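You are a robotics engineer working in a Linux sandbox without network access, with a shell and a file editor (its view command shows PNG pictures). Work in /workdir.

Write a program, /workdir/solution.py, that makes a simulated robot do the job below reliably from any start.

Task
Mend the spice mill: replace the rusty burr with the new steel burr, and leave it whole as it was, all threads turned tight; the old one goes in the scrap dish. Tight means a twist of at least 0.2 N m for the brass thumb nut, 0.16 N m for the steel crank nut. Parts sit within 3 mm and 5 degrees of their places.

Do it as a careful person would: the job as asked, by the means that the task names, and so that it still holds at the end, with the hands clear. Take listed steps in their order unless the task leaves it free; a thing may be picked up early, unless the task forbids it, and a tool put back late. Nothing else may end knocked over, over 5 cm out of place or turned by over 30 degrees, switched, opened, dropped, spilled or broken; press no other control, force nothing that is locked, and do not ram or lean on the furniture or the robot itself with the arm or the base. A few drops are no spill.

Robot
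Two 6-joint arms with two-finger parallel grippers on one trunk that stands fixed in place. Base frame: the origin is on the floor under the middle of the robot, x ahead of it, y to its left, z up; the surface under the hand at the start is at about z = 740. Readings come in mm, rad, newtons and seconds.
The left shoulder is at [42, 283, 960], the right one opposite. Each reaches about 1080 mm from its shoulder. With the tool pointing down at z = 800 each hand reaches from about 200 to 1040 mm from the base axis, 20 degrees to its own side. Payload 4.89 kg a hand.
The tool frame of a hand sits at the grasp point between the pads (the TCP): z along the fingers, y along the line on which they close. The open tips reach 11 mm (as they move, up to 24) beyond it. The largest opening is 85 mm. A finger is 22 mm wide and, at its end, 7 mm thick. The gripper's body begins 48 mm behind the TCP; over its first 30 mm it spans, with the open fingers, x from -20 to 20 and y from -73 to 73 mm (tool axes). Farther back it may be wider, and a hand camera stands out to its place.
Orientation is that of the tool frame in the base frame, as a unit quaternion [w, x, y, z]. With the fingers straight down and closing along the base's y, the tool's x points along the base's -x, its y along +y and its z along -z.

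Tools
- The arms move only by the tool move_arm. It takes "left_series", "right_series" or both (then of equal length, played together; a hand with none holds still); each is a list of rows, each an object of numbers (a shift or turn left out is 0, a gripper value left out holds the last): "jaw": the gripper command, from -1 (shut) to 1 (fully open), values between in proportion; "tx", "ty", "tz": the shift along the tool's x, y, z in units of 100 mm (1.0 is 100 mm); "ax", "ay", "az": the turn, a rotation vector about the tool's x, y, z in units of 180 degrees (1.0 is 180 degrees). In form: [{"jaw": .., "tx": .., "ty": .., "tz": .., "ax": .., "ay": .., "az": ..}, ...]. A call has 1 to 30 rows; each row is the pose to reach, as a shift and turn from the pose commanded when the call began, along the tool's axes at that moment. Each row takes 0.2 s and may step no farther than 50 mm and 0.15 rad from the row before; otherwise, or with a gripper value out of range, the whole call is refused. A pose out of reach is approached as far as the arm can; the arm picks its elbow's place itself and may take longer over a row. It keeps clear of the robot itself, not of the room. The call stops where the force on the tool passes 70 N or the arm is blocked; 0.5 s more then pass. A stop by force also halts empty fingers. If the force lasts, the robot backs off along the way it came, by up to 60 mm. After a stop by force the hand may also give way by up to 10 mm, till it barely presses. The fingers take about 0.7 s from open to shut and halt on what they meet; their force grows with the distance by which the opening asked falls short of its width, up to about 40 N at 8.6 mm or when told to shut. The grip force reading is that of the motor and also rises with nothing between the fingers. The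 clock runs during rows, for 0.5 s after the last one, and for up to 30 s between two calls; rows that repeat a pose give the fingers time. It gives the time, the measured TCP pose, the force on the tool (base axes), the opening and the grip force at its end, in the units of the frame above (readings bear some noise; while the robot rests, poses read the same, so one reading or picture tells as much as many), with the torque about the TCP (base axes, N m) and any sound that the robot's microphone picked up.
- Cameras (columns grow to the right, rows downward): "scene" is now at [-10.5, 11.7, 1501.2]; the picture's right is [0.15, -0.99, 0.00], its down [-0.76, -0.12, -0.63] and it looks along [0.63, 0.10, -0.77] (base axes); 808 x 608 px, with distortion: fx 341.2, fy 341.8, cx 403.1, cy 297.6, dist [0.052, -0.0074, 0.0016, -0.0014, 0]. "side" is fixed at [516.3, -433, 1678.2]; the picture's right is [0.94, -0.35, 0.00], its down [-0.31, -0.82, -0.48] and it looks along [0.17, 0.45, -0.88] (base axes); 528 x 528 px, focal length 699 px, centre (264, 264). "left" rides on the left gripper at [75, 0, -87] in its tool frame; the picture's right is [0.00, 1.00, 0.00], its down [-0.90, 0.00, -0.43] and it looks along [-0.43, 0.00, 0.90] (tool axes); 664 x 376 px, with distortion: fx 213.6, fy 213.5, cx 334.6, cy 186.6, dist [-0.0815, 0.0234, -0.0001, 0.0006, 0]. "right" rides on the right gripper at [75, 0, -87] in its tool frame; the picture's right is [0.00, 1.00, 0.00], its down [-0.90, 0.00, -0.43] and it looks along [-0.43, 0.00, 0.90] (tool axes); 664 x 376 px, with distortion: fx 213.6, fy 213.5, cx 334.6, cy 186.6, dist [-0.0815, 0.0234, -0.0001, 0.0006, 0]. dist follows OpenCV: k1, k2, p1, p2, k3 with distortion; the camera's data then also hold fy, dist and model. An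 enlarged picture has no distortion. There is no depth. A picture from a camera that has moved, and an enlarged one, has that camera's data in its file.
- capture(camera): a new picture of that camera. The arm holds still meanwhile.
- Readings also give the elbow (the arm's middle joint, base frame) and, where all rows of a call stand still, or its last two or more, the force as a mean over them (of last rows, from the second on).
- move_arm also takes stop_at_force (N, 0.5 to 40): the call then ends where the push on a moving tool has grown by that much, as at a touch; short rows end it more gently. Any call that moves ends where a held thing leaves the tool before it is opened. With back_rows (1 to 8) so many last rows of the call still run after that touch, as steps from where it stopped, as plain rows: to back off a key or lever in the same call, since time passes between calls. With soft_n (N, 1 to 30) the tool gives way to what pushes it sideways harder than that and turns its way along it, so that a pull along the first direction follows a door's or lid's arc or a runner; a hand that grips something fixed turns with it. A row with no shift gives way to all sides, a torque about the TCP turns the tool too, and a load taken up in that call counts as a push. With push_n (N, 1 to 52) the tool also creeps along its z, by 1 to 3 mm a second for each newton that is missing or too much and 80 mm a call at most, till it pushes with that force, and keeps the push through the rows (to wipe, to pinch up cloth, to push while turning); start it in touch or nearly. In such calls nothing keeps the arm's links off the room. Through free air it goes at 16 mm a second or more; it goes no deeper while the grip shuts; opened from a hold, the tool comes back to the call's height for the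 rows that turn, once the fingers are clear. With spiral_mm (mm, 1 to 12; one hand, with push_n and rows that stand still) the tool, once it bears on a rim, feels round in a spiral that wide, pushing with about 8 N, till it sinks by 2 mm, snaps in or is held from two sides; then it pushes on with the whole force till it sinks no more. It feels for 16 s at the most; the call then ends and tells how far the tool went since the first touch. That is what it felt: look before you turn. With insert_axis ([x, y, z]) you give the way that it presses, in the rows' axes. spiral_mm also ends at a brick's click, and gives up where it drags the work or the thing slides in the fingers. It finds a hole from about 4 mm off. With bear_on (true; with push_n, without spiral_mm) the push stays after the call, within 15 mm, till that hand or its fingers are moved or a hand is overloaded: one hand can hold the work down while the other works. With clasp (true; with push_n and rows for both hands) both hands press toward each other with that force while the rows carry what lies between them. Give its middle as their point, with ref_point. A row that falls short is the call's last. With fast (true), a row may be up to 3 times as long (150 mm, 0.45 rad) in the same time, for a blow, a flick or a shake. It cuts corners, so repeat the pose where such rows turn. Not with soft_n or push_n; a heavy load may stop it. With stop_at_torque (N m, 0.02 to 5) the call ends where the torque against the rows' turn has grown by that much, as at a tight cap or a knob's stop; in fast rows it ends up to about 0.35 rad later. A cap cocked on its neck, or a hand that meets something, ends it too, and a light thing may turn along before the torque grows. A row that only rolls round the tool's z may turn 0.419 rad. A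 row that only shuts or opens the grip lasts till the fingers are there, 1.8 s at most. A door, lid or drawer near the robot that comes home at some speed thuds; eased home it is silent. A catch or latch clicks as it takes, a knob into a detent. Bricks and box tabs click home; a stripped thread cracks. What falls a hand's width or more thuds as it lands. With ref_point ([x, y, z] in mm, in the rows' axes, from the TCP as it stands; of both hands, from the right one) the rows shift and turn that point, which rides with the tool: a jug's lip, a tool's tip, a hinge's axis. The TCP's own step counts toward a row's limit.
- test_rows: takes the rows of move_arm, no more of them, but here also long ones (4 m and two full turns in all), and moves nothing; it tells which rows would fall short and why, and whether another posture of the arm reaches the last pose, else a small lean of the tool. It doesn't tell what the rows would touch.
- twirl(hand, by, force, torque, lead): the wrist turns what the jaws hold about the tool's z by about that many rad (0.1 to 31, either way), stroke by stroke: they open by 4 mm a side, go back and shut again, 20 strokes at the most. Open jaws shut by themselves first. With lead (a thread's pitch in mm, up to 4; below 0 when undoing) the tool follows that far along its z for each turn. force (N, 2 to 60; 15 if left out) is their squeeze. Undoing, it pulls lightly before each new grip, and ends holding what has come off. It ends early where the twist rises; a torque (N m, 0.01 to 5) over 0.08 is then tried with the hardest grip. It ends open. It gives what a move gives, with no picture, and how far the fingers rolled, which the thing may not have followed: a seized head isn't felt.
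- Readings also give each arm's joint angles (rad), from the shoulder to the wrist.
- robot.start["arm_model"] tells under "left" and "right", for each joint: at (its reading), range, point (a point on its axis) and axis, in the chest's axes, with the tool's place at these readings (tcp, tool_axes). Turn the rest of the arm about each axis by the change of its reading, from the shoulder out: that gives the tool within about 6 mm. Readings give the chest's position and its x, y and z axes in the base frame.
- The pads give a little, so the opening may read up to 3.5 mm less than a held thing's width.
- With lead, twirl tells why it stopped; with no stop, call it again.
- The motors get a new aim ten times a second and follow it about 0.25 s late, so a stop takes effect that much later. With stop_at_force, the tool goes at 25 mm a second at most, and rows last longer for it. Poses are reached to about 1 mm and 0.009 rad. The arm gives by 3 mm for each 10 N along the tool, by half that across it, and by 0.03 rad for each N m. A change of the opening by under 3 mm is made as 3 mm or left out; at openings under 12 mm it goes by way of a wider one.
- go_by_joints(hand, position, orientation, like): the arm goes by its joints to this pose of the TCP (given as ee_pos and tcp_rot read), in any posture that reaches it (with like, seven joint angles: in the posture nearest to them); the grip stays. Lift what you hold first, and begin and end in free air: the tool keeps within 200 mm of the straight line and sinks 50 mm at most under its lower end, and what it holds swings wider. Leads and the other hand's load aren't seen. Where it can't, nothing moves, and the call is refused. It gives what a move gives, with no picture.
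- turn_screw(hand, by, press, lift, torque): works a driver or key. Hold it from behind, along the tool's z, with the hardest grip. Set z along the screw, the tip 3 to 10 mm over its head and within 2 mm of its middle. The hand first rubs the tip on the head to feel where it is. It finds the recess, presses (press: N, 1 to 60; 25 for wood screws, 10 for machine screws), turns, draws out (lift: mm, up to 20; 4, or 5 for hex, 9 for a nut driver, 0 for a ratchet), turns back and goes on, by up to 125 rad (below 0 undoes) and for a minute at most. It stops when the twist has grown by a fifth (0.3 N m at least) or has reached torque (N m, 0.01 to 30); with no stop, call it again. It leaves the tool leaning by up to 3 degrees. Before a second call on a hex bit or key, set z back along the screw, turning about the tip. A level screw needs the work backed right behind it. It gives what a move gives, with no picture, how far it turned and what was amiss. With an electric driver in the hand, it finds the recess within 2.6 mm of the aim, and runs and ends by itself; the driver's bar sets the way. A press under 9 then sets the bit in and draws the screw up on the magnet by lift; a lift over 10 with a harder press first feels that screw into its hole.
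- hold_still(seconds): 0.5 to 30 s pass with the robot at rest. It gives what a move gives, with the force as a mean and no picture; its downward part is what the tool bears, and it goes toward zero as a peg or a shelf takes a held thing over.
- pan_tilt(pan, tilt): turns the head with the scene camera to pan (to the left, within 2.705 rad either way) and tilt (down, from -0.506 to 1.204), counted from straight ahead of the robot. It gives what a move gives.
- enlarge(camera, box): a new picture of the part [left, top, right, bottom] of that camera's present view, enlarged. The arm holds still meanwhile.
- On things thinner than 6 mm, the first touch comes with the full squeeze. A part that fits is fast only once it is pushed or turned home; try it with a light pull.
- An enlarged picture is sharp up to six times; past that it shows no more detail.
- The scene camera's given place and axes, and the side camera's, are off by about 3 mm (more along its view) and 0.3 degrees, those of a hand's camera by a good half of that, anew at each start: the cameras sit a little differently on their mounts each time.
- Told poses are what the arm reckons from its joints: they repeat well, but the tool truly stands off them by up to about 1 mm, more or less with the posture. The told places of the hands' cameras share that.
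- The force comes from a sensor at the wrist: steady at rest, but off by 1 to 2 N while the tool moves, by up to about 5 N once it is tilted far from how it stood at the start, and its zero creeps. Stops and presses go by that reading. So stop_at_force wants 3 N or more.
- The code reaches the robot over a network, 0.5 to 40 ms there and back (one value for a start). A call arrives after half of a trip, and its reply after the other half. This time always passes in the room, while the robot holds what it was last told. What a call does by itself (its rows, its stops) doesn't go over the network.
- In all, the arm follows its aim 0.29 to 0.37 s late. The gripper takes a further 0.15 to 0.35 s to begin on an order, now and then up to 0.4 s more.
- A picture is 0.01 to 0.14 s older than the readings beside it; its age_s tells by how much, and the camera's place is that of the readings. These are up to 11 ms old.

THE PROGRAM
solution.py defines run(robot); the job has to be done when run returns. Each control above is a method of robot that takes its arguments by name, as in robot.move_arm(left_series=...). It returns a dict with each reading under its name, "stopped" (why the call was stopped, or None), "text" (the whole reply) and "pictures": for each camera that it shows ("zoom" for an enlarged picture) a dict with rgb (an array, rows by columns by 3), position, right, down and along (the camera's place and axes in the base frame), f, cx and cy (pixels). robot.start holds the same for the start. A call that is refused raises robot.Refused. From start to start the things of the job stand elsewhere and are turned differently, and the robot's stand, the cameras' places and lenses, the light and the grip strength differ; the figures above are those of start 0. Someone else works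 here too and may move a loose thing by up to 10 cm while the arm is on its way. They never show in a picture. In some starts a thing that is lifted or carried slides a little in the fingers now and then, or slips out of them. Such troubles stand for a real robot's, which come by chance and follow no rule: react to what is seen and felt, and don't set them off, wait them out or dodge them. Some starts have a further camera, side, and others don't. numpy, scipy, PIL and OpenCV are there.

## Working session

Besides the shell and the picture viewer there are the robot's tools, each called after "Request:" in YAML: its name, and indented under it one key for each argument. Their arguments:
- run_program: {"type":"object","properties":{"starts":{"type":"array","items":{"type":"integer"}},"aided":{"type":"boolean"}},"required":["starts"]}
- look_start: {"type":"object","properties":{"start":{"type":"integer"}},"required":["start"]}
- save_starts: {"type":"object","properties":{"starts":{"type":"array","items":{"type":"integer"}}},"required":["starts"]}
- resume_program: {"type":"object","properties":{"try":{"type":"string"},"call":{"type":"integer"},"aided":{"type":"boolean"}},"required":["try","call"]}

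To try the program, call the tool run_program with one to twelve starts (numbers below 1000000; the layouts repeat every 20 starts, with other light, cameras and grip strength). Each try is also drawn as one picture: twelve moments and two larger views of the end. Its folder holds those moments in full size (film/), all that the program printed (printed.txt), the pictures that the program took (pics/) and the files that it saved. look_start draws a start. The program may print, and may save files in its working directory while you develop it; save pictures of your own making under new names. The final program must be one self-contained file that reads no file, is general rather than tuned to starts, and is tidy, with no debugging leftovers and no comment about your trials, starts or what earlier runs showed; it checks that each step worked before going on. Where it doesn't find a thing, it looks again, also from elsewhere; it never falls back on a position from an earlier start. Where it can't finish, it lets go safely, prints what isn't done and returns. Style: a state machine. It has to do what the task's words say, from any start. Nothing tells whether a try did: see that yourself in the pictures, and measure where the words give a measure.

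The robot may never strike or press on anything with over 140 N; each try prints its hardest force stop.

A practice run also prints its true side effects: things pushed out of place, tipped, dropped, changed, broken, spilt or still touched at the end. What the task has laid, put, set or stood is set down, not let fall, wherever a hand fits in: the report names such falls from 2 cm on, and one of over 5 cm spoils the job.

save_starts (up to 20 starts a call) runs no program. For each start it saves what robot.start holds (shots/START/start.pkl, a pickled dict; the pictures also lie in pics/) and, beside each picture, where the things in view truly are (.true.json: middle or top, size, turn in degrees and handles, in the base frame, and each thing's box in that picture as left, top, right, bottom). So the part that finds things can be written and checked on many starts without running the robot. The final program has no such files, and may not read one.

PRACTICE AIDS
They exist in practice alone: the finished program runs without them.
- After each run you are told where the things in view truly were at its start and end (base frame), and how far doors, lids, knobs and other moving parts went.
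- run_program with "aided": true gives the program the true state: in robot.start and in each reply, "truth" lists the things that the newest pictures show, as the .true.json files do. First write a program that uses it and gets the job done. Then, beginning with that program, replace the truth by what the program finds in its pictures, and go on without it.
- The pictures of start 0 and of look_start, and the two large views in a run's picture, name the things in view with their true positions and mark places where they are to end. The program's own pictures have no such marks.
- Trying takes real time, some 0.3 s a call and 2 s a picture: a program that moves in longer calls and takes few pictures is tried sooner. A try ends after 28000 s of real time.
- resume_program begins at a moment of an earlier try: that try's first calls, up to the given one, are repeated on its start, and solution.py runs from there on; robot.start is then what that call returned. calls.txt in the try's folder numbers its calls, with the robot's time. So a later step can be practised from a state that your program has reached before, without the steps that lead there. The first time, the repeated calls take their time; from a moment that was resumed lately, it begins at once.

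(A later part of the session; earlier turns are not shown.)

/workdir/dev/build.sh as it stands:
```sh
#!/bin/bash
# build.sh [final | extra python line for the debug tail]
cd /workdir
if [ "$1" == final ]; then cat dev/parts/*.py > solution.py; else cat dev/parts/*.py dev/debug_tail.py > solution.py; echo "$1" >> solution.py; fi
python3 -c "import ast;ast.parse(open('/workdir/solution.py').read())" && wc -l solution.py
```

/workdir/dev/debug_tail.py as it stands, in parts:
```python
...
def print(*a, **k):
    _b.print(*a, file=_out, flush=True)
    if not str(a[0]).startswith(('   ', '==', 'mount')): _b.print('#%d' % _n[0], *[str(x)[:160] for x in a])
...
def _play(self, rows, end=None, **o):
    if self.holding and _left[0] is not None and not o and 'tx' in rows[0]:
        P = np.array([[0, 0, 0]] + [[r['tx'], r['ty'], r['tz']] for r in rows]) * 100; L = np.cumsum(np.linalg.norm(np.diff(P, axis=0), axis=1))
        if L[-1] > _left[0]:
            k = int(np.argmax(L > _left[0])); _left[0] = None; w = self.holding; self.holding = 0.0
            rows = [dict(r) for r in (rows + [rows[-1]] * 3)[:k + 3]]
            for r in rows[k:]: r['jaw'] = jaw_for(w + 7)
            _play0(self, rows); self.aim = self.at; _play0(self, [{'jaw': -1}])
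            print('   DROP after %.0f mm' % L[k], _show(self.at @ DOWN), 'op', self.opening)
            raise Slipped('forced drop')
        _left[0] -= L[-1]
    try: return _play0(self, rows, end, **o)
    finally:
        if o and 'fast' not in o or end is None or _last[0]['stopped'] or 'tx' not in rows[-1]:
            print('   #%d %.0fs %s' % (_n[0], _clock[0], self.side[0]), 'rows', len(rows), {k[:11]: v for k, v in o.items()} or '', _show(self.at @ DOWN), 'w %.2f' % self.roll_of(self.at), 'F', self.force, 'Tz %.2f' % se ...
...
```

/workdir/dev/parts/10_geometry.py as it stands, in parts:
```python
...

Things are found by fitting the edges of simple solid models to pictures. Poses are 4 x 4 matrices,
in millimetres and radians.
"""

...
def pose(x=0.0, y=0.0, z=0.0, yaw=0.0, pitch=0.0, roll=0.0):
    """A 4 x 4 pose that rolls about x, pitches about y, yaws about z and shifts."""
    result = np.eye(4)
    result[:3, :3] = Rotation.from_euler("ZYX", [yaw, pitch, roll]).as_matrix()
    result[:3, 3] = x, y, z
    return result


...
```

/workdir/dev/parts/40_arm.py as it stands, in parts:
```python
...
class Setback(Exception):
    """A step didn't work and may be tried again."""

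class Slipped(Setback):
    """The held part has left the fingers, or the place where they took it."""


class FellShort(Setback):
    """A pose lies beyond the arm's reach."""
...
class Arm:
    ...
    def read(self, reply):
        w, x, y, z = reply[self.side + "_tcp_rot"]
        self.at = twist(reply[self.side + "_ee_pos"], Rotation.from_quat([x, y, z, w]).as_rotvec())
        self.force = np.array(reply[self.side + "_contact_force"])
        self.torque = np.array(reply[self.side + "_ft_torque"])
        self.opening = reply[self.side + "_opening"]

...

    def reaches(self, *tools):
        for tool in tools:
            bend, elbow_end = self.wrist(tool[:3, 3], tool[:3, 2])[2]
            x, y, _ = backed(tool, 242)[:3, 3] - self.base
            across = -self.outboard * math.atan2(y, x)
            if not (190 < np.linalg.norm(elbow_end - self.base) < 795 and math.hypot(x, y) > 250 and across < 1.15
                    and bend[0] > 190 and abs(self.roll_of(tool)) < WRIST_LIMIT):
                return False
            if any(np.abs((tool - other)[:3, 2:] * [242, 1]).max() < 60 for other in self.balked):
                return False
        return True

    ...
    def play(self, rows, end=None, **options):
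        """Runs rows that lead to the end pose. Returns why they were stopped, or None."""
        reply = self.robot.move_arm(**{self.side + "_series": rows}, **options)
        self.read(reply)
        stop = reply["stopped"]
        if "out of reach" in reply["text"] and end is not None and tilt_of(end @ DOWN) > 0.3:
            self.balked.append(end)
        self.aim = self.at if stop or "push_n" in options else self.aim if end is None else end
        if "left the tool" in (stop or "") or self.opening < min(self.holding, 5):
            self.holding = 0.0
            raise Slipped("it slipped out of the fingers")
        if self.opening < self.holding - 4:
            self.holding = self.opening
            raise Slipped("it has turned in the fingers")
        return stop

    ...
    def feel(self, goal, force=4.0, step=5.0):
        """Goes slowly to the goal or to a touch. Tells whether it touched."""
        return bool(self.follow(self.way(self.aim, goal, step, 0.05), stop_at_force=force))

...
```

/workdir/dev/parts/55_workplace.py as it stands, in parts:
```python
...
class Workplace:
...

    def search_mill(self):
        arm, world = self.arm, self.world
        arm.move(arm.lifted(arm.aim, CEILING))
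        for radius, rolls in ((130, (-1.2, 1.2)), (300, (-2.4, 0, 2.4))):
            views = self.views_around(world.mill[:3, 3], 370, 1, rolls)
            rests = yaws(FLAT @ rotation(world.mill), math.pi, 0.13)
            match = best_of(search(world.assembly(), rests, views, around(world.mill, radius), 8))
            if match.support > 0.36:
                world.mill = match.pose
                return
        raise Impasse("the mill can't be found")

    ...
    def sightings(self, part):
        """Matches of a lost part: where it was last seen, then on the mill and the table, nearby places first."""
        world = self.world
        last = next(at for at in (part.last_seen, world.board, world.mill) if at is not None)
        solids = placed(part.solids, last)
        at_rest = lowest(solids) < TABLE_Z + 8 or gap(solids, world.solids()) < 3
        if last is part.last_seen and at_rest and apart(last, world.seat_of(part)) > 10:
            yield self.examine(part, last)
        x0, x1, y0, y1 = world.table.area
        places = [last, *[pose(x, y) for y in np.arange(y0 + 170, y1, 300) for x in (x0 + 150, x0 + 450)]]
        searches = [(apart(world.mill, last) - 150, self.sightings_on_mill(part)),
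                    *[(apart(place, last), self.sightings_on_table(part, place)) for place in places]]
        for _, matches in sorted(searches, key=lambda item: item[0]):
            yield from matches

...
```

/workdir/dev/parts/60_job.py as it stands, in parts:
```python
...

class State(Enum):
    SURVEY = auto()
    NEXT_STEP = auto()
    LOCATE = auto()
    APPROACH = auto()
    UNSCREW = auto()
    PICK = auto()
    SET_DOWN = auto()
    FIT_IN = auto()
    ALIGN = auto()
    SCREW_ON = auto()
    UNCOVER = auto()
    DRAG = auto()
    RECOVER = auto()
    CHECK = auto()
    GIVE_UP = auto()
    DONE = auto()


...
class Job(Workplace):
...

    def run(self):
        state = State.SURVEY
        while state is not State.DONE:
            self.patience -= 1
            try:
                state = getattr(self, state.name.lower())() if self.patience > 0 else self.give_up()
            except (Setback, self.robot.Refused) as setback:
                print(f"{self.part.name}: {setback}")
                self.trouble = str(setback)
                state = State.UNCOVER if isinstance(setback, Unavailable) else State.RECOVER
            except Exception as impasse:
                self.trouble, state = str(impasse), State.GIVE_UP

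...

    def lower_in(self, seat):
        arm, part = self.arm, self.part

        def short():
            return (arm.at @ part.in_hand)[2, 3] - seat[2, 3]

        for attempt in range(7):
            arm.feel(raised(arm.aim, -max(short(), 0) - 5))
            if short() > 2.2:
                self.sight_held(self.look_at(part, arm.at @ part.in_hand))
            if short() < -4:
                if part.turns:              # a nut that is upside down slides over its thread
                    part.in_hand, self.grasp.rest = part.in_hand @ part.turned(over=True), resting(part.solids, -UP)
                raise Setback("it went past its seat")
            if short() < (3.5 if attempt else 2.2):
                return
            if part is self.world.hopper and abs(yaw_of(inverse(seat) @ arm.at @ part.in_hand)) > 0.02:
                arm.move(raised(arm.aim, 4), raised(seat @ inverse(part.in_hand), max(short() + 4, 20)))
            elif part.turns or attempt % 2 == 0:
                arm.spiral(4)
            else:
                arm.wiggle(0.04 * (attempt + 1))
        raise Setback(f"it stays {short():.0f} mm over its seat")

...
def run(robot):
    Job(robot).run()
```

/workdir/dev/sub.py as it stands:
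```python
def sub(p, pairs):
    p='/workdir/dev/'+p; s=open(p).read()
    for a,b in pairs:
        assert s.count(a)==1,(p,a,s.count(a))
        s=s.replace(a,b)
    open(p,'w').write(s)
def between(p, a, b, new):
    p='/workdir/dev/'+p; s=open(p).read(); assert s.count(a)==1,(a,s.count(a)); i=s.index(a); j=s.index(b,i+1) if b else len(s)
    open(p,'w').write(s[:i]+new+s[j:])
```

```bash
cd /workdir/dev && python3 - <<'EOF'
exec(open('/workdir/dev/sub.py').read())
sub('parts/40_arm.py', [('''class Slipped(Setback):
    """The held part has left the fingers, or the place where they took it."""


''', ''), ('raise Slipped("it slipped', 'raise Setback("it slipped'), ('raise Slipped("it has', 'raise Setback("it has'),
('''    def reaches(self, *tools):
''', '''    def reaches(self, *tools):
        """Whether the arm takes all these poses in its usual posture, clear of the trunk."""
''')])
sub('debug_tail.py', [("raise Slipped('forced drop')", "raise Setback('forced drop')")])
sub('parts/55_workplace.py', [('''    def search_mill(self):
''', '''    def search_mill(self):
        """Looks for the mill from high up, in a widening area round where it stood."""
'''), ('x0, x1, y0, y1 = world.table.area', 'near, _, right, left = world.table.area'),
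('places = [last, *[pose(x, y) for y in np.arange(y0 + 170, y1, 300) for x in (x0 + 150, x0 + 450)]]',
 'places = [last, *[pose(near + x, y) for y in np.arange(right + 170, left, 300) for x in (150, 450)]]')])
sub('parts/60_job.py', [('''    def lower_in(self, seat):
''', '''    def lower_in(self, seat):
        """Lowers the held part onto its seat. Where it catches, the hand lines it up anew or feels round."""
'''), ('''    def run(self):
        state = State.SURVEY
''', '''    def run(self):
        """Goes from state to state. A setback leads to recovery, anything worse to a safe stop."""
        state = State.SURVEY
'''), ('''class State(Enum):
    SURVEY = auto()
    NEXT_STEP = auto()
    LOCATE = auto()
    APPROACH = auto()
    UNSCREW = auto()
    PICK = auto()
    SET_DOWN = auto()
    FIT_IN = auto()
    ALIGN = auto()
    SCREW_ON = auto()
    UNCOVER = auto()
    DRAG = auto()
    RECOVER = auto()
    CHECK = auto()
    GIVE_UP = auto()
    DONE = auto()
''', '''class State(Enum):
    SURVEY = auto()         # find the things on the table
    NEXT_STEP = auto()      # take the first step of the plan that isn't done
    LOCATE = auto()         # search for a lost part
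    APPROACH = auto()       # bring the open fingers round the part
    UNSCREW = auto()        # turn a nut off its thread
    PICK = auto()           # grip and lift the part
    SET_DOWN = auto()       # lower it onto the table or into the dish
    FIT_IN = auto()         # lower it onto its seat on the mill
    ALIGN = auto()          # see that it sits as it should
    SCREW_ON = auto()       # run a nut down and tighten it
    UNCOVER = auto()        # choose how to get at a part that is hidden or hemmed in
    DRAG = auto()           # draw it into the open
    RECOVER = auto()        # get clear after a setback
    CHECK = auto()          # look over the finished work
    GIVE_UP = auto()        # let go safely and tell what isn't done
    DONE = auto()
''')])
sub('parts/10_geometry.py', [('''Things are found by fitting the edges of simple solid models to pictures. Poses are 4 x 4 matrices,
in millimetres and radians.
"""''', '''Things are found by fitting the edges of simple solid models to pictures, and are put in place by feel.
The state machine is the class Job at the end of the file. Before it come, in this order: poses and solids,
the models of the things, seeing, the arms, what is known of the table, grasps, and getting about.
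Poses are 4 x 4 matrices, in millimetres and radians.
"""''')])
EOF
cd /workdir && dev/build.sh final && python3 -c "
import importlib.util,sys
s=importlib.util.spec_from_file_location('solution','/workdir/solution.py'); m=importlib.util.module_from_spec(s); sys.modules['solution']=m; s.loader.exec_module(m); print('ok', m.run)"; rm -rf __pycache__; cp solution.py dev/final_a.py
```

```text
2103 solution.py
ok <function run at 0x7f51b17111c0>
```

Request:
run_program:
  starts: [75,76,77,78,79,80,81,82,83,84,85,86]

```text
start 75: the program ran to its end; ended at 943 s after 380 calls; force stops 0; side effects: none; picture: runs/046_start75/film.png
truly, at the start (base frame, mm): wooden spice mill middle [506.0, 4.0, 836.0], turned -103.0 degrees; steel burr middle [758.0, 301.0, 753.0], turned -78.0 degrees; copper hopper middle [506.0, 4.0, 873.0], turned -58.0 degrees; mill crank middle [473.0, -17.0, 925.0], turned -148.0 degrees; brass thumb nut middle [462.0, 73.0, 853.0], turned -103.0 degrees; brass thumb nut middle [550.0, -65.0, 853.0], turned -103.0 degrees; steel crank nut middle [506.0, 4.0, 927.0], turned -103.0 degrees; rusty burr middle [506.0, 4.0, 880.0], turned -148.0 degrees; spice scrap top [672.0, -141.0, 744.0], turned -85.0 degrees; spare part board middle [649.0, 295.0, 750.0], turned -85.0 degrees; striped t-shirt middle [724.0, 626.0, 771.0], its own corners (two of the hem, then the upper outer ends) [[758.0, 598.0, 742.0], [700.0, 609.0, 741.0], [638.0, 594.0, 741.0], [772.0, 663.0, 741.0]], the middle of its top edge [660.0, 645.0, 759.0], 20% lying open
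truly, at the end (base frame, mm): wooden spice mill middle [505.0, 5.0, 836.0], turned -103.0 degrees; steel burr middle [505.0, 6.0, 880.0], turned -59.0 degrees; copper hopper middle [505.0, 5.0, 873.0], turned -58.0 degrees; mill crank middle [472.0, -15.0, 925.0], turned -149.0 degrees; brass thumb nut middle [461.0, 75.0, 853.0], turned 150.0 degrees; brass thumb nut middle [548.0, -64.0, 853.0], turned -172.0 degrees; steel crank nut middle [505.0, 5.0, 927.0], turned 177.0 degrees; rusty burr middle [673.0, -144.0, 782.0], turned 40.0 degrees; spice scrap top [672.0, -141.0, 744.0], turned -85.0 degrees
truly, parts that move: spice mill drawer slides from 0 (shut) to 70 (open) mm: 0 at the start, 0 to 0 on the way, 0 at the end
The mill is mended.

start 76: the program ran to its end; ended at 854 s after 347 calls; force stops 0; side effects: none; picture: runs/046_start76/film.png
truly, at the start (base frame, mm): wooden spice mill middle [514.0, -48.0, 836.0], turned -71.0 degrees; steel burr middle [614.0, 252.0, 782.0], turned -55.0 degrees; copper hopper middle [514.0, -48.0, 873.0], turned -26.0 degrees; mill crank middle [497.0, -83.0, 925.0], turned -116.0 degrees; brass thumb nut middle [440.0, -13.0, 853.0], turned -71.0 degrees; brass thumb nut middle [588.0, -84.0, 853.0], turned -71.0 degrees; steel crank nut middle [514.0, -48.0, 927.0], turned -71.0 degrees; rusty burr middle [514.0, -48.0, 880.0], turned -116.0 degrees; spice scrap top [648.0, -257.0, 744.0], turned -86.0 degrees; spice mill drawer middle [491.0, -56.0, 774.0], slid to 0.0 (shut 0.0, open 70.0)
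truly, at the end (base frame, mm): wooden spice mill middle [514.0, -47.0, 836.0], turned -71.0 degrees; steel burr middle [514.0, -47.0, 880.0], turned -115.0 degrees; copper hopper middle [513.0, -48.0, 873.0], turned -26.0 degrees; mill crank middle [497.0, -82.0, 925.0], turned -115.0 degrees; brass thumb nut middle [440.0, -12.0, 853.0], turned -99.0 degrees; brass thumb nut middle [588.0, -83.0, 853.0], turned -105.0 degrees; steel crank nut middle [514.0, -47.0, 927.0], turned 175.0 degrees; rusty burr middle [648.0, -260.0, 782.0], turned -75.0 degrees; spice scrap top [648.0, -257.0, 744.0], turned -86.0 degrees
truly, parts that move: spice mill drawer slides from 0 (shut) to 70 (open) mm: 0 at the start, 0 to 0 on the way, 0 at the end
The mill is mended.

start 77: the program ran to its end; ended at 1061 s after 395 calls; force stops 0; side effects: none; picture: runs/046_start77/film.png
truly, at the start (base frame, mm): wooden spice mill middle [425.0, 87.0, 836.0], turned -84.0 degrees; steel burr middle [610.0, 375.0, 786.0], turned -76.0 degrees; copper hopper middle [425.0, 87.0, 873.0], turned -39.0 degrees; mill crank middle [401.0, 56.0, 925.0], turned -129.0 degrees; brass thumb nut middle [361.0, 138.0, 853.0], turned -84.0 degrees; brass thumb nut middle [489.0, 35.0, 853.0], turned -84.0 degrees; steel crank nut middle [425.0, 87.0, 927.0], turned -84.0 degrees; rusty burr middle [425.0, 87.0, 880.0], turned -129.0 degrees; spice scrap top [584.0, -130.0, 744.0], turned -121.0 degrees; spare part board middle [573.0, 343.0, 750.0], turned -124.0 degrees; spice mill drawer middle [401.0, 84.0, 774.0], slid to 0.0 (shut 0.0, open 70.0)
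truly, at the end (base frame, mm): wooden spice mill middle [426.0, 86.0, 836.0], turned -84.0 degrees; steel burr middle [425.0, 86.0, 880.0], turned 50.0 degrees; copper hopper middle [426.0, 86.0, 873.0], turned -39.0 degrees; mill crank middle [400.0, 56.0, 925.0], turned -130.0 degrees; brass thumb nut middle [362.0, 137.0, 853.0], turned -146.0 degrees; brass thumb nut middle [490.0, 34.0, 853.0], turned -109.0 degrees; steel crank nut middle [426.0, 86.0, 927.0], turned -75.0 degrees; rusty burr middle [582.0, -129.0, 782.0], turned 46.0 degrees; spice scrap top [584.0, -130.0, 744.0], turned -121.0 degrees; striped t-shirt middle [674.0, 676.0, 771.0], its own corners (two of the hem, then the upper outer ends) [[708.0, 648.0, 742.0], [650.0, 659.0, 741.0], [588.0, 644.0, 741.0], [722.0, 713.0, 741.0]], the middle of its top edge [610.0, 695.0, 759.0], 20% lying open
truly, parts that move: spice mill drawer slides from 0 (shut) to 70 (open) mm: 0 at the start, 0 to 0 on the way, 0 at the end
steel crank nut: it slipped out of the fingers
steel crank nut: something holds it down
The mill is mended.

start 78: the program ran to its end; ended at 897 s after 337 calls; force stops 0; side effects: none; picture: runs/046_start78/film.png
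truly, at the start (base frame, mm): wooden spice mill middle [484.0, 88.0, 836.0], turned -76.0 degrees; steel burr middle [553.0, 266.0, 786.0], turned -178.0 degrees; copper hopper middle [484.0, 88.0, 873.0], turned -31.0 degrees; mill crank middle [464.0, 54.0, 925.0], turned -121.0 degrees; brass thumb nut middle [413.0, 130.0, 853.0], turned -76.0 degrees; brass thumb nut middle [555.0, 46.0, 853.0], turned -76.0 degrees; steel crank nut middle [484.0, 88.0, 927.0], turned -76.0 degrees; rusty burr middle [484.0, 88.0, 880.0], turned -121.0 degrees; spice scrap top [533.0, -148.0, 744.0], turned -102.0 degrees; scrap dish middle [533.0, -148.0, 752.0], turned -102.0 degrees; spice mill leaflet middle [776.0, 39.0, 873.0], turned -89.0 degrees; spare part board middle [554.0, 302.0, 750.0], turned -99.0 degrees
truly, at the end (base frame, mm): wooden spice mill middle [479.0, 88.0, 836.0], turned -77.0 degrees; steel burr middle [479.0, 87.0, 880.0], turned -32.0 degrees; copper hopper middle [479.0, 88.0, 873.0], turned -32.0 degrees; mill crank middle [458.0, 54.0, 925.0], turned -122.0 degrees; brass thumb nut middle [409.0, 131.0, 853.0], turned -161.0 degrees; brass thumb nut middle [549.0, 45.0, 853.0], turned -129.0 degrees; steel crank nut middle [479.0, 88.0, 927.0], turned 179.0 degrees; rusty burr middle [532.0, -141.0, 782.0], turned 46.0 degrees; spice scrap top [533.0, -148.0, 744.0], turned -102.0 degrees; striped t-shirt middle [624.0, 626.0, 771.0], its own corners (two of the hem, then the upper outer ends) [[658.0, 598.0, 742.0], [600.0, 609.0, 741.0], [538.0, 594.0, 741.0], [672.0, 663.0, 741.0]], the middle of its top edge [560.0, 645.0, 759.0], 20% lying open
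truly, parts that move: spice mill drawer slides from 0 (shut) to 70 (open) mm: 0 at the start, 0 to 0 on the way, 0 at the end
The mill is mended.

start 79: the program ran to its end; ended at 814 s after 320 calls; force stops 0; side effects: none; picture: runs/046_start79/film.png
truly, at the start (base frame, mm): wooden spice mill middle [433.0, 130.0, 836.0], turned -84.0 degrees; steel burr middle [563.0, 321.0, 778.0], turned -13.0 degrees; copper hopper middle [433.0, 130.0, 873.0], turned -39.0 degrees; mill crank middle [408.0, 99.0, 925.0], turned -129.0 degrees; brass thumb nut middle [370.0, 182.0, 853.0], turned -84.0 degrees; brass thumb nut middle [497.0, 78.0, 853.0], turned -84.0 degrees; steel crank nut middle [433.0, 130.0, 927.0], turned -84.0 degrees; rusty burr middle [433.0, 130.0, 880.0], turned -129.0 degrees; spice scrap top [546.0, -43.0, 744.0], turned -96.0 degrees; spare part board middle [533.0, 440.0, 750.0], turned -67.0 degrees; scrap dish middle [546.0, -43.0, 752.0], turned -96.0 degrees; spice mill drawer middle [409.0, 127.0, 774.0], slid to 0.0 (shut 0.0, open 70.0)
truly, at the end (base frame, mm): wooden spice mill middle [433.0, 130.0, 836.0], turned -84.0 degrees; steel burr middle [434.0, 130.0, 880.0], turned -129.0 degrees; copper hopper middle [433.0, 130.0, 873.0], turned -40.0 degrees; mill crank middle [409.0, 99.0, 925.0], turned -129.0 degrees; brass thumb nut middle [370.0, 181.0, 853.0], turned 169.0 degrees; brass thumb nut middle [497.0, 78.0, 853.0], turned -115.0 degrees; steel crank nut middle [433.0, 130.0, 927.0], turned -134.0 degrees; rusty burr middle [548.0, -46.0, 782.0], turned -39.0 degrees; spice scrap top [546.0, -43.0, 744.0], turned -96.0 degrees; striped t-shirt middle [624.0, 726.0, 771.0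], its own corners (two of the hem, then the upper outer ends) [[658.0, 698.0, 742.0], [600.0, 709.0, 741.0], [538.0, 694.0, 741.0], [672.0, 763.0, 741.0]], the middle of its top edge [560.0, 745.0, 759.0], 20% lying open; spare part board middle [533.0, 440.0, 750.0], turned -67.0 degrees
truly, parts that move: spice mill drawer slides from 0 (shut) to 70 (open) mm: 0 at the start, 0 to 0 on the way, 0 at the end
The mill is mended.

start 80: the program ran to its end; ended at 848 s after 329 calls; force stops 0; side effects: none; picture: runs/046_start80/film.png
truly, at the start (base frame, mm): wooden spice mill middle [527.0, 77.0, 836.0], turned -109.0 degrees; steel burr middle [571.0, 326.0, 778.0], turned -26.0 degrees; copper hopper middle [527.0, 77.0, 873.0], turned -64.0 degrees; mill crank middle [492.0, 61.0, 925.0], turned -154.0 degrees; brass thumb nut middle [491.0, 151.0, 853.0], turned -109.0 degrees; brass thumb nut middle [562.0, 3.0, 853.0], turned -109.0 degrees; steel crank nut middle [527.0, 77.0, 927.0], turned -109.0 degrees; rusty burr middle [527.0, 77.0, 880.0], turned -154.0 degrees; spice scrap top [657.0, -152.0, 744.0], turned -90.0 degrees; spice mill drawer middle [504.0, 85.0, 774.0], slid to 0.0 (shut 0.0, open 70.0)
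truly, at the end (base frame, mm): wooden spice mill middle [528.0, 77.0, 836.0], turned -110.0 degrees; steel burr middle [528.0, 78.0, 880.0], turned 115.0 degrees; copper hopper middle [528.0, 77.0, 873.0], turned -65.0 degrees; mill crank middle [493.0, 61.0, 925.0], turned -155.0 degrees; brass thumb nut middle [493.0, 152.0, 853.0], turned 145.0 degrees; brass thumb nut middle [563.0, 3.0, 853.0], turned 168.0 degrees; steel crank nut middle [528.0, 77.0, 927.0], turned 176.0 degrees; rusty burr middle [658.0, -156.0, 782.0], turned 34.0 degrees; spice scrap top [657.0, -152.0, 744.0], turned -90.0 degrees
truly, parts that move: spice mill drawer slides from 0 (shut) to 70 (open) mm: 0 at the start, 0 to 0 on the way, 0 at the end
The mill is mended.

start 81: the program ran to its end; ended at 940 s after 372 calls; force stops 0; side effects: none; picture: runs/046_start81/film.png
truly, at the start (base frame, mm): wooden spice mill middle [551.0, 7.0, 836.0], turned -146.0 degrees; steel burr middle [755.0, 264.0, 778.0], turned 161.0 degrees; copper hopper middle [551.0, 7.0, 873.0], turned -101.0 degrees; mill crank middle [512.0, 14.0, 925.0], turned 169.0 degrees; brass thumb nut middle [566.0, 87.0, 853.0], turned -146.0 degrees; brass thumb nut middle [536.0, -74.0, 853.0], turned -146.0 degrees; steel crank nut middle [551.0, 7.0, 927.0], turned -146.0 degrees; rusty burr middle [551.0, 7.0, 880.0], turned 169.0 degrees; spice scrap top [715.0, -249.0, 744.0], turned -78.0 degrees; spice mill drawer middle [537.0, 27.0, 774.0], slid to 0.0 (shut 0.0, open 70.0); spare part board middle [677.0, 257.0, 750.0], turned -91.0 degrees; scrap dish middle [715.0, -249.0, 752.0], turned -78.0 degrees
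truly, at the end (base frame, mm): wooden spice mill middle [551.0, 6.0, 836.0], turned -146.0 degrees; steel burr middle [551.0, 6.0, 880.0], turned -101.0 degrees; copper hopper middle [550.0, 6.0, 873.0], turned -101.0 degrees; mill crank middle [513.0, 13.0, 925.0], turned 169.0 degrees; brass thumb nut middle [566.0, 87.0, 853.0], turned 178.0 degrees; brass thumb nut middle [535.0, -74.0, 853.0], turned 131.0 degrees; steel crank nut middle [551.0, 6.0, 927.0], turned 84.0 degrees; rusty burr middle [714.0, -253.0, 782.0], turned -14.0 degrees; spice scrap top [715.0, -249.0, 744.0], turned -78.0 degrees
truly, parts that move: spice mill drawer slides from 0 (shut) to 70 (open) mm: 0 at the start, 0 to 0 on the way, 0 at the end
steel crank nut: it slipped out of the fingers
The mill is mended.

start 82: the program ran to its end; ended at 921 s after 344 calls; force stops 0; side effects: none; picture: runs/046_start82/film.png
truly, at the start (base frame, mm): wooden spice mill middle [382.0, 7.0, 836.0], turned -103.0 degrees; steel burr middle [548.0, 340.0, 786.0], turned -117.0 degrees; copper hopper middle [382.0, 7.0, 873.0], turned -58.0 degrees; mill crank middle [349.0, -14.0, 925.0], turned -148.0 degrees; brass thumb nut middle [339.0, 76.0, 853.0], turned -103.0 degrees; brass thumb nut middle [426.0, -63.0, 853.0], turned -103.0 degrees; steel crank nut middle [382.0, 7.0, 927.0], turned -103.0 degrees; rusty burr middle [382.0, 7.0, 880.0], turned -148.0 degrees; spice scrap top [574.0, -188.0, 744.0], turned -90.0 degrees; spice mill leaflet middle [772.0, 54.0, 873.0], turned -91.0 degrees; spare part board middle [534.0, 289.0, 750.0], turned -101.0 degrees; scrap dish middle [574.0, -188.0, 752.0], turned -90.0 degrees; spice mill drawer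 middle [359.0, 12.0, 774.0], slid to 0.0 (shut 0.0, open 70.0)
truly, at the end (base frame, mm): wooden spice mill middle [382.0, 9.0, 836.0], turned -104.0 degrees; steel burr middle [382.0, 8.0, 880.0], turned 31.0 degrees; copper hopper middle [382.0, 9.0, 873.0], turned -59.0 degrees; mill crank middle [349.0, -12.0, 925.0], turned -149.0 degrees; brass thumb nut middle [339.0, 79.0, 853.0], turned 95.0 degrees; brass thumb nut middle [424.0, -62.0, 853.0], turned -61.0 degrees; steel crank nut middle [382.0, 9.0, 927.0], turned -128.0 degrees; rusty burr middle [575.0, -190.0, 782.0], turned 36.0 degrees; spice scrap top [574.0, -188.0, 744.0], turned -90.0 degrees; striped t-shirt middle [624.0, 626.0, 771.0], its own corners (two of the hem, then the upper outer ends) [[658.0, 598.0, 742.0], [600.0, 609.0, 741.0], [538.0, 594.0, 741.0], [672.0, 663.0, 741.0]], the middle of its top edge [560.0, 645.0, 759.0], 20% lying open
truly, parts that move: spice mill drawer slides from 0 (shut) to 70 (open) mm: 0 at the start, 0 to 0 on the way, 0 at the end
brass thumb nut: it slipped out of the fingers
The mill is mended.

start 83: the program ran to its end; ended at 835 s after 321 calls; force stops 0; side effects: none; picture: runs/046_start83/film.png
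truly, at the start (base frame, mm): wooden spice mill middle [620.0, 241.0, 836.0], turned -67.0 degrees; steel burr middle [668.0, 515.0, 786.0], turned 79.0 degrees; copper hopper middle [620.0, 241.0, 873.0], turned -22.0 degrees; mill crank middle [606.0, 205.0, 925.0], turned -112.0 degrees; brass thumb nut middle [544.0, 272.0, 853.0], turned -67.0 degrees; brass thumb nut middle [696.0, 211.0, 853.0], turned -67.0 degrees; steel crank nut middle [620.0, 241.0, 927.0], turned -67.0 degrees; rusty burr middle [620.0, 241.0, 880.0], turned -112.0 degrees; spice scrap top [641.0, 27.0, 744.0], turned -116.0 degrees; scrap dish middle [641.0, 27.0, 752.0], turned -116.0 degrees; spice mill drawer middle [598.0, 232.0, 774.0], slid to 0.0 (shut 0.0, open 70.0)
truly, at the end (base frame, mm): wooden spice mill middle [621.0, 242.0, 836.0], turned -66.0 degrees; steel burr middle [621.0, 243.0, 880.0], turned -110.0 degrees; copper hopper middle [621.0, 242.0, 873.0], turned -21.0 degrees; mill crank middle [607.0, 206.0, 925.0], turned -110.0 degrees; brass thumb nut middle [544.0, 272.0, 853.0], turned -130.0 degrees; brass thumb nut middle [697.0, 212.0, 853.0], turned -96.0 degrees; steel crank nut middle [621.0, 242.0, 927.0], turned -146.0 degrees; rusty burr middle [643.0, 27.0, 782.0], turned 53.0 degrees; spice scrap top [641.0, 27.0, 744.0], turned -116.0 degrees
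truly, parts that move: spice mill drawer slides from 0 (shut) to 70 (open) mm: 0 at the start, 0 to 0 on the way, 0 at the end
The mill is mended.

start 84: the program ran to its end; ended at 848 s after 332 calls; force stops 0; side effects: none; picture: runs/046_start84/film.png
truly, at the start (base frame, mm): wooden spice mill middle [512.0, 100.0, 836.0], turned -102.0 degrees; steel burr middle [679.0, 406.0, 786.0], turned 111.0 degrees; copper hopper middle [512.0, 100.0, 873.0], turned -57.0 degrees; mill crank middle [479.0, 78.0, 925.0], turned -147.0 degrees; brass thumb nut middle [467.0, 168.0, 853.0], turned -102.0 degrees; brass thumb nut middle [557.0, 31.0, 853.0], turned -102.0 degrees; steel crank nut middle [512.0, 100.0, 927.0], turned -102.0 degrees; rusty burr middle [512.0, 100.0, 880.0], turned -147.0 degrees; spice scrap top [722.0, -65.0, 744.0], turned -61.0 degrees; scrap dish middle [722.0, -65.0, 752.0], turned -61.0 degrees; spice mill drawer middle [488.0, 105.0, 774.0], slid to 0.0 (shut 0.0, open 70.0)
truly, at the end (base frame, mm): wooden spice mill middle [509.0, 99.0, 836.0], turned -104.0 degrees; steel burr middle [509.0, 100.0, 880.0], turned -150.0 degrees; copper hopper middle [509.0, 100.0, 873.0], turned -59.0 degrees; mill crank middle [475.0, 80.0, 925.0], turned -150.0 degrees; brass thumb nut middle [467.0, 170.0, 853.0], turned 172.0 degrees; brass thumb nut middle [551.0, 29.0, 853.0], turned 173.0 degrees; steel crank nut middle [509.0, 99.0, 927.0], turned -173.0 degrees; rusty burr middle [721.0, -67.0, 782.0], turned 41.0 degrees; spice scrap top [722.0, -65.0, 744.0], turned -61.0 degrees
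truly, parts that move: spice mill drawer slides from 0 (shut) to 70 (open) mm: 0 at the start, 0 to 0 on the way, 0 at the end
The mill is mended.

start 85: the program ran to its end; ended at 848 s after 327 calls; force stops 1, the hardest at 70 N; side effects: none; picture: runs/046_start85/film.png
truly, at the start (base frame, mm): wooden spice mill middle [531.0, 49.0, 836.0], turned -66.0 degrees; steel burr middle [686.0, 281.0, 782.0], turned -130.0 degrees; copper hopper middle [531.0, 49.0, 873.0], turned -21.0 degrees; mill crank middle [517.0, 13.0, 925.0], turned -111.0 degrees; brass thumb nut middle [454.0, 79.0, 853.0], turned -66.0 degrees; brass thumb nut middle [607.0, 20.0, 853.0], turned -66.0 degrees; steel crank nut middle [531.0, 49.0, 927.0], turned -66.0 degrees; rusty burr middle [531.0, 49.0, 880.0], turned -111.0 degrees; spice scrap top [649.0, -164.0, 744.0], turned -125.0 degrees; scrap dish middle [649.0, -164.0, 752.0], turned -125.0 degrees; spice mill drawer middle [509.0, 39.0, 774.0], slid to 0.0 (shut 0.0, open 70.0)
truly, at the end (base frame, mm): wooden spice mill middle [532.0, 50.0, 836.0], turned -66.0 degrees; steel burr middle [532.0, 51.0, 880.0], turned 159.0 degrees; copper hopper middle [532.0, 50.0, 873.0], turned -22.0 degrees; mill crank middle [518.0, 14.0, 925.0], turned -111.0 degrees; brass thumb nut middle [456.0, 80.0, 853.0], turned -102.0 degrees; brass thumb nut middle [608.0, 20.0, 853.0], turned -107.0 degrees; steel crank nut middle [532.0, 50.0, 927.0], turned 167.0 degrees; rusty burr middle [645.0, -163.0, 782.0], turned -22.0 degrees; spice scrap top [649.0, -164.0, 744.0], turned -125.0 degrees
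truly, parts that move: spice mill drawer slides from 0 (shut) to 70 (open) mm: 0 at the start, 0 to 0 on the way, 0 at the end
The mill is mended.

start 86: the program ran to its end; ended at 897 s after 366 calls; force stops 0; side effects: none; picture: runs/046_start86/film.png
truly, at the start (base frame, mm): wooden spice mill middle [434.0, 55.0, 836.0], turned -124.0 degrees; steel burr middle [707.0, 353.0, 753.0], turned -100.0 degrees; copper hopper middle [434.0, 55.0, 873.0], turned -79.0 degrees; mill crank middle [396.0, 47.0, 925.0], turned -169.0 degrees; brass thumb nut middle [418.0, 135.0, 853.0], turned -124.0 degrees; brass thumb nut middle [450.0, -26.0, 853.0], turned -124.0 degrees; steel crank nut middle [434.0, 55.0, 927.0], turned -124.0 degrees; rusty burr middle [434.0, 55.0, 880.0], turned -169.0 degrees; spice scrap top [600.0, -156.0, 744.0], turned -68.0 degrees; scrap dish middle [600.0, -156.0, 752.0], turned -68.0 degrees; spice mill drawer middle [414.0, 68.0, 774.0], slid to 0.0 (shut 0.0, open 70.0); spare part board middle [599.0, 406.0, 750.0], turned -94.0 degrees
truly, at the end (base frame, mm): wooden spice mill middle [435.0, 57.0, 836.0], turned -124.0 degrees; steel burr middle [436.0, 57.0, 880.0], turned -169.0 degrees; copper hopper middle [435.0, 57.0, 873.0], turned -79.0 degrees; mill crank middle [397.0, 50.0, 925.0], turned -169.0 degrees; brass thumb nut middle [419.0, 137.0, 853.0], turned -140.0 degrees; brass thumb nut middle [451.0, -24.0, 853.0], turned 179.0 degrees; steel crank nut middle [435.0, 57.0, 927.0], turned 151.0 degrees; rusty burr middle [602.0, -156.0, 782.0], turned -7.0 degrees; spice scrap top [600.0, -156.0, 744.0], turned -68.0 degrees; striped t-shirt middle [674.0, 676.0, 771.0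], its own corners (two of the hem, then the upper outer ends) [[708.0, 648.0, 742.0], [650.0, 659.0, 741.0], [588.0, 644.0, 741.0], [722.0, 713.0, 741.0]], the middle of its top edge [610.0, 695.0, 759.0], 20% lying open
truly, parts that move: spice mill drawer slides from 0 (shut) to 70 (open) mm: 0 at the start, 0 to 0 on the way, 0 at the end
The mill is mended.
```

```bash
cd /workdir; head -c 600 runs/046_start85/calls.txt; echo; grep -n -i -E "70|passed|force" runs/046_start85/calls.txt | grep -v "stop_at_force" | grep -i -E "stop|pass" | cut -c1-260 | head
```

```text
1 32.6 s move_arm
2 34.9 s move_arm
3 36.0 s move_arm
4 38.0 s move_arm
5 38.1 s enlarge
6 40.6 s move_arm
7 40.7 s enlarge
8 42.8 s move_arm
9 42.8 s enlarge
10 45.4 s move_arm
11 45.4 s enlarge
12 52.5 s move_arm
13 52.5 s enlarge
14 54.8 s move_arm
15 54.8 s enlarge
16 56.8 s move_arm
17 56.8 s enlarge
18 88.0 s move_arm
19 89.7 s move_arm
20 89.8 s enlarge
21 91.6 s move_arm
22 91.7 s enlarge
23 93.5 s move_arm
24 93.6 s enlarge
25 113.0 s move_arm
26 115.0 s move_arm
27 115.1 s enlarge
28 116.4 s move_arm
29 118.7 s move_arm
30 122.7 s move_arm
31 126.8 s move_arm
32 131.1 s move_arm
33 1
```

```bash
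cd /workdir && python3 - <<'EOF'
for run in ('046_start85','040_start65'):
    L=[l.split() for l in open(f'runs/{run}/calls.txt')]
    t=[float(l[1]) for l in L]; out=[]
    for i,l in enumerate(L):
        d=t[i]-(t[i-1] if i else 0)
        out.append(('[%d]'%(i+1) if (i+1)%10==0 else '')+('E' if l[3]!='move_arm' else '%.1f'%d))
    print(run,' '.join(out)); print()
EOF
ls runs/046_start85 runs/046_start85/pics | head -20
```

```text
046_start85 32.6 2.3 1.1 2.0 E 2.5 E 2.1 E [10]2.6 E 7.1 E 2.3 E 2.0 E 31.2 1.7 [20]E 1.8 E 1.8 E 19.4 2.0 E 1.3 2.3 [30]4.0 4.1 4.3 4.1 4.1 4.5 5.2 4.1 5.2 3.9 [40]5.5 4.0 4.9 4.0 4.1 0.9 0.8 1.3 4.1 2.1 [50]E 2.4 1.7 1.2 1.3 E 4.4 E 1.3 2.1 [60]1.3 0.8 3.5 1.3 2.9 2.1 E 2.6 1.8 1.3 [70]1.2 E 3.2 1.5 E 1.3 2.3 4.4 4.1 4.1 [80]4.0 4.7 4.0 4.1 4.1 4.6 4.1 4.5 4.0 4.3 [90]0.9 0.8 1.3 2.8 1.7 E 2.3 1.6 1.1 1.3 [100]E 3.3 2.1 1.1 E 1.3 2.2 4.1 4.1 4.0 [110]4.1 5.0 4.1 4.1 4.0 5.1 4.0 4.1 4.1 5.0 [120]0.9 0.8 1.3 3.3 1.7 E 2.4 1.6 1.3 1.2 [130]E 4.8 1.8 E 1.2 2.3 1.9 0.8 2.1 4.0 [140]2.1 E 3.0 1.7 1.3 1.3 E 6.3 E 1.2 [150]2.1 1.4 0.9 2.1 2.3 2.0 E 3.0 1.7 1.1 [160]1.3 E 5.0 E 1.3 2.2 1.5 0.9 1.3 3.7 [170]E 1.2 1.3 E 12.8 1.6 1.3 1.2 E E [180]5.6 1.7 E 1.4 2.3 1.4 0.9 1.3 5.1 E [190]1.8 4.9 1.3 1.3 E 4.4 1.9 E 1.3 2.2 [200]1.5 0.9 1.3 2.8 E 1.3 1.5 1.3 2.0 1.1 [210]1.3 3.8 4.3 5.3 4.1 5.2 4.1 4.8 4.1 4.9 [220]4.0 4.9 4.0 4.0 3.1 4.1 1.3 1.8 1.2 1.3 [230]3.1 1.7 E 1.3 2.3 1.4 0.9 1.3 3.1 E [240]1.7 1.5 1.3 2.1 1.0 1.3 4.5 4.6 5.6 3.9 [250]5.7 4.2 5.5 4.1 5.2 4.1 5.6 4.1 5.6 3.3 [260]3.6 1.3 1.6 1.2 1.3 2.6 1.6 E 1.3 2.1 [270]1.2 0.9 1.3 4.0 E 1.6 2.5 3.4 1.1 1.7 [280]1.2 1.1 E 3.8 2.1 E 1.3 2.3 2.0 0.9 [290]1.3 3.3 E 1.4 1.5 1.3 2.0 1.3 1.5 4.7 [300]4.1 5.9 4.4 7.0 4.9 4.5 4.0 5.5 4.0 5.9 [310]4.1 5.2 3.1 3.7 1.2 1.9 1.3 1.2 2.2 E [320]2.3 E 2.3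 E 6.7 1.8 E 4.8

040_start65 32.4 2.2 1.1 2.0 E 2.6 E 2.1 E [10]2.5 E 7.4 E 1.9 E 1.9 E 31.3 1.6 [20]E 1.8 E 1.8 E 17.8 2.0 E 1.3 2.2 [30]4.1 4.0 4.0 4.1 4.2 4.0 4.9 4.5 4.8 4.2 [40]4.5 4.0 4.0 4.1 4.3 0.9 0.8 1.3 4.1 2.0 [50]E 2.3 1.8 1.3 1.2 E 4.2 E 1.2 2.3 [60]1.4 0.8 3.5 1.2 2.9 2.0 E 2.6 1.6 1.3 [70]1.2 E 3.4 1.4 E 1.2 2.0 4.3 4.4 4.1 [80]4.6 4.7 4.0 4.5 4.0 4.0 4.1 4.2 4.0 4.5 [90]0.8 0.9 1.2 3.1 1.6 E 2.3 1.7 1.4 1.3 [100]E 3.2 2.3 E 1.2 2.3 4.0 4.0 4.1 4.0 [110]5.1 3.8 4.6 4.1 4.0 4.0 4.5 4.0 4.1 0.8 [120]0.8 1.3 3.1 1.7 E 2.3 1.7 1.3 1.2 E [130]4.9 1.8 E 1.2 2.3 2.0 0.9 2.0 3.8 2.1 [140]E 3.0 1.6 1.3 1.2 E 6.4 E 1.2 2.0 [150]1.7 0.8 2.0 2.4 2.0 E 2.5 1.6 1.3 1.2 [160]E 4.7 E 1.3 2.1 1.4 0.9 1.2 3.7 E [170]1.1 5.1 1.0 1.2 E E 5.6 1.7 E 1.4 [180]2.1 2.0 0.9 1.3 5.1 E 1.9 5.0 1.4 1.3 [190]E 4.3 1.8 E 1.2 2.3 2.0 0.9 1.2 2.7 [200]E 1.3 1.5 1.3 2.0 1.1 1.4 6.1 4.5 4.8 [210]4.5 6.0 4.0 5.3 4.0 5.3 4.0 6.1 4.0 4.0 [220]3.2 4.3 1.2 1.8 1.2 1.3 3.0 1.7 E 1.3 [230]2.2 1.4 0.9 1.2 2.7 E 1.5 1.2 E 5.8 [240]1.0 1.2 2.0 1.1 1.2 3.9 4.4 4.5 4.4 6.1 [250]4.6 4.9 4.6 5.7 4.4 5.7 4.4 4.7 3.2 3.9 [260]1.3 1.8 1.0 1.2 2.7 1.6 E 1.3 2.2 2.1 [270]0.8 1.3 3.9 E 1.6 1.9 E 8.9 1.1 3.5 [280]1.7 1.2 E 4.0 2.1 E 1.3 2.2 1.4 0.9 [290]1.2 3.3 E 1.3 1.6 1.2 2.0 1.3 1.2 3.9 [300]4.0 5.2 4.1 4.4 4.1 4.0 4.4 4.9 4.0 5.2 [310]4.1 5.0 3.1 2.0 1.2 1.6 1.2 1.3 1.5 E [320]2.6 E 2.3 E 7.0 1.6 E 4.7

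runs/046_start85:
calls.txt
film
film.png
pics
printed.txt
solution.py

runs/046_start85/pics:
000_left.json
000_left.png
000_right.json
000_right.png
000_scene.json
000_scene.png
000_side.json
000_side.png
007_zoom.json
007_zoom.png
009_zoom.json
```

```bash
cd /workdir && cat > solution.py <<'EOF'
def run(robot):
    print(robot.start.get("stopped"), '|', robot.start.get("text", "")[:700].replace("\n", " / "))
EOF
```

```text
(no output)
```

Request:
resume_program:
  try: "046_start85"
  call: 175

```text
start 85: the program ran to its end; ended at 471 s after 0 calls; force stops 0; side effects: spice burr is still touched; picture: runs/047_start85/film.png
truly, at the start (base frame, mm): wooden spice mill middle [531.0, 49.0, 836.0], turned -66.0 degrees; steel burr middle [686.0, 281.0, 782.0], turned -130.0 degrees; copper hopper middle [531.0, 49.0, 873.0], turned -21.0 degrees; mill crank middle [517.0, 13.0, 925.0], turned -111.0 degrees; brass thumb nut middle [454.0, 79.0, 853.0], turned -66.0 degrees; brass thumb nut middle [607.0, 20.0, 853.0], turned -66.0 degrees; steel crank nut middle [531.0, 49.0, 927.0], turned -66.0 degrees; rusty burr middle [531.0, 49.0, 880.0], turned -111.0 degrees; spice scrap top [649.0, -164.0, 744.0], turned -125.0 degrees; scrap dish middle [649.0, -164.0, 752.0], turned -125.0 degrees; spice mill drawer middle [509.0, 39.0, 774.0], slid to 0.0 (shut 0.0, open 70.0)
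truly, at the end (base frame, mm): wooden spice mill middle [531.0, 50.0, 836.0], turned -66.0 degrees; steel burr middle [532.0, 50.0, 881.0], turned -111.0 degrees; copper hopper middle [880.0, 404.0, 771.0], turned 56.0 degrees; mill crank middle [520.0, 390.0, 758.0], turned 11.0 degrees; brass thumb nut middle [519.0, 316.0, 748.0], turned -49.0 degrees; brass thumb nut middle [684.0, 195.0, 748.0], turned -74.0 degrees; steel crank nut middle [565.0, 255.0, 747.0], turned -172.0 degrees; rusty burr middle [645.0, -163.0, 782.0], turned -22.0 degrees; spice scrap top [649.0, -164.0, 744.0], turned -125.0 degrees; spice mill drawer middle [509.0, 40.0, 774.0], slid to 0.0 (shut 0.0, open 70.0); scrap dish middle [649.0, -164.0, 752.0], turned -125.0 degrees; spice mill leaflet middle [894.0, 64.0, 873.0], turned -83.0 degrees; spare part board middle [688.0, 359.0, 750.0], turned -103.0 degrees
truly, parts that move: spice mill drawer slides from 0 (shut) to 70 (open) mm: 0 at the start, 0 to 0 on the way, 0 at the end
stopped in row 4 (left hand): the force on the tool changed by as much as was asked; the commanded pose now lies on the row's line, as far along as the tool got | clock: 471.4 / left_ee_pos: [532.2, 49.5, 906.5] / left_tcp_rot: [-0.003, 0.187, 0.982, 0.002] / left_contact_force: [-1.6, 0.5, -1.2] / left_ft_torque: [-0.1, -0.12, 0.0] / left_opening: 18.9 / left_gripper_force: 40.1 / left_joint angles: [0.44, 0.372, 0.0, 1.756, 2.119, 1.571, 0.066] / left_elbow: [196.2, 348.0, 1356.0] / right_ee_pos: [430.5, -599.7, 1120.3] / right_tcp_rot: [-0.002, 0.38, 0.925, -0.001] / right_contact_force: [0.1, -0.5, 0.7] / right_ft_torque: [0.07, 0.02, 0.0] / right_opening: 85.2 / right_gripper_force: 0.0 / right_joint angles: [-0.78, -0.243, 0.0, 1.84, 1.595, 1.574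, 0.0] / right_elbow: [-6.9, -342.8, 1373.0] / left joints allow a turn about the tool's z of: [3.142, -2.967] / chest position: [0.0, -0
```

```bash
cd /workdir && dev/build.sh
```

```text
2273 solution.py
```

Request:
resume_program:
  try: "046_start85"
  call: 0

```text
refused: call: 1 to 327 in that try
```

```bash
cd /workdir && cat > solution.py <<'EOF'
def run(robot):
    s = robot.start
    print(s.get("stopped"), s.get("left_ee_pos"), s.get("left_contact_force"), s.get("left_opening"))
EOF
```

```text
(no output)
```

Request:
resume_program:
  try: "046_start85"
  call: 297

```text
start 85: the program ran to its end; ended at 750 s after 0 calls; force stops 1, the hardest at 70 N; side effects: none; picture: runs/048_start85/film.png
truly, at the start (base frame, mm): wooden spice mill middle [531.0, 49.0, 836.0], turned -66.0 degrees; steel burr middle [686.0, 281.0, 782.0], turned -130.0 degrees; copper hopper middle [531.0, 49.0, 873.0], turned -21.0 degrees; mill crank middle [517.0, 13.0, 925.0], turned -111.0 degrees; brass thumb nut middle [454.0, 79.0, 853.0], turned -66.0 degrees; brass thumb nut middle [607.0, 20.0, 853.0], turned -66.0 degrees; steel crank nut middle [531.0, 49.0, 927.0], turned -66.0 degrees; rusty burr middle [531.0, 49.0, 880.0], turned -111.0 degrees; spice scrap top [649.0, -164.0, 744.0], turned -125.0 degrees; scrap dish middle [649.0, -164.0, 752.0], turned -125.0 degrees; spice mill drawer middle [509.0, 39.0, 774.0], slid to 0.0 (shut 0.0, open 70.0)
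truly, at the end (base frame, mm): wooden spice mill middle [532.0, 50.0, 836.0], turned -66.0 degrees; steel burr middle [532.0, 50.0, 880.0], turned 159.0 degrees; copper hopper middle [532.0, 50.0, 873.0], turned -22.0 degrees; mill crank middle [518.0, 14.0, 925.0], turned -111.0 degrees; brass thumb nut middle [456.0, 80.0, 853.0], turned -102.0 degrees; brass thumb nut middle [608.0, 20.0, 853.0], turned -107.0 degrees; steel crank nut middle [532.0, 50.0, 934.0], turned 162.0 degrees; rusty burr middle [645.0, -163.0, 782.0], turned -22.0 degrees; spice scrap top [649.0, -164.0, 744.0], turned -125.0 degrees; spice mill drawer middle [510.0, 41.0, 774.0], slid to 0.0 (shut 0.0, open 70.0); scrap dish middle [649.0, -164.0, 752.0], turned -125.0 degrees; spice mill leaflet middle [894.0, 64.0, 873.0], turned -83.0 degrees; spare part board middle [688.0, 359.0, 750.0], turned -103.0 degrees
truly, parts that move: spice mill drawer slides from 0 (shut) to 70 (open) mm: 0 at the start, 0 to 0 on the way, 0 at the end
None [533.3, 50.2, 954.0] [-1.9, 0.5, 0.6] 36.3
```

Request:
resume_program:
  try: "046_start85"
  call: 247

```text
start 85: the program ran to its end; ended at 631 s after 0 calls; force stops 1, the hardest at 70 N; side effects: none; picture: runs/049_start85/film.png
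truly, at the start (base frame, mm): wooden spice mill middle [531.0, 49.0, 836.0], turned -66.0 degrees; steel burr middle [686.0, 281.0, 782.0], turned -130.0 degrees; copper hopper middle [531.0, 49.0, 873.0], turned -21.0 degrees; mill crank middle [517.0, 13.0, 925.0], turned -111.0 degrees; brass thumb nut middle [454.0, 79.0, 853.0], turned -66.0 degrees; brass thumb nut middle [607.0, 20.0, 853.0], turned -66.0 degrees; steel crank nut middle [531.0, 49.0, 927.0], turned -66.0 degrees; rusty burr middle [531.0, 49.0, 880.0], turned -111.0 degrees; spice scrap top [649.0, -164.0, 744.0], turned -125.0 degrees; scrap dish middle [649.0, -164.0, 752.0], turned -125.0 degrees; spice mill drawer middle [509.0, 39.0, 774.0], slid to 0.0 (shut 0.0, open 70.0)
truly, at the end (base frame, mm): wooden spice mill middle [532.0, 50.0, 836.0], turned -66.0 degrees; steel burr middle [532.0, 50.0, 880.0], turned -111.0 degrees; copper hopper middle [532.0, 49.0, 873.0], turned -21.0 degrees; mill crank middle [520.0, 390.0, 758.0], turned 11.0 degrees; brass thumb nut middle [455.0, 79.0, 858.0], turned -35.0 degrees; brass thumb nut middle [608.0, 20.0, 853.0], turned -107.0 degrees; steel crank nut middle [565.0, 255.0, 747.0], turned -172.0 degrees; rusty burr middle [645.0, -163.0, 782.0], turned -22.0 degrees; spice scrap top [649.0, -164.0, 744.0], turned -125.0 degrees; spice mill drawer middle [510.0, 40.0, 774.0], slid to 0.0 (shut 0.0, open 70.0); scrap dish middle [649.0, -164.0, 752.0], turned -125.0 degrees; spare part board middle [688.0, 359.0, 750.0], turned -103.0 degrees; spice mill leaflet middle [894.0, 64.0, 873.0], turned -83.0 degrees
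truly, parts that move: spice mill drawer slides from 0 (shut) to 70 (open) mm: 0 at the start, 0 to 0 on the way, 0 at the end
None [457.5, 79.1, 875.9] [-1.2, 0.1, -0.5] 34.8
```

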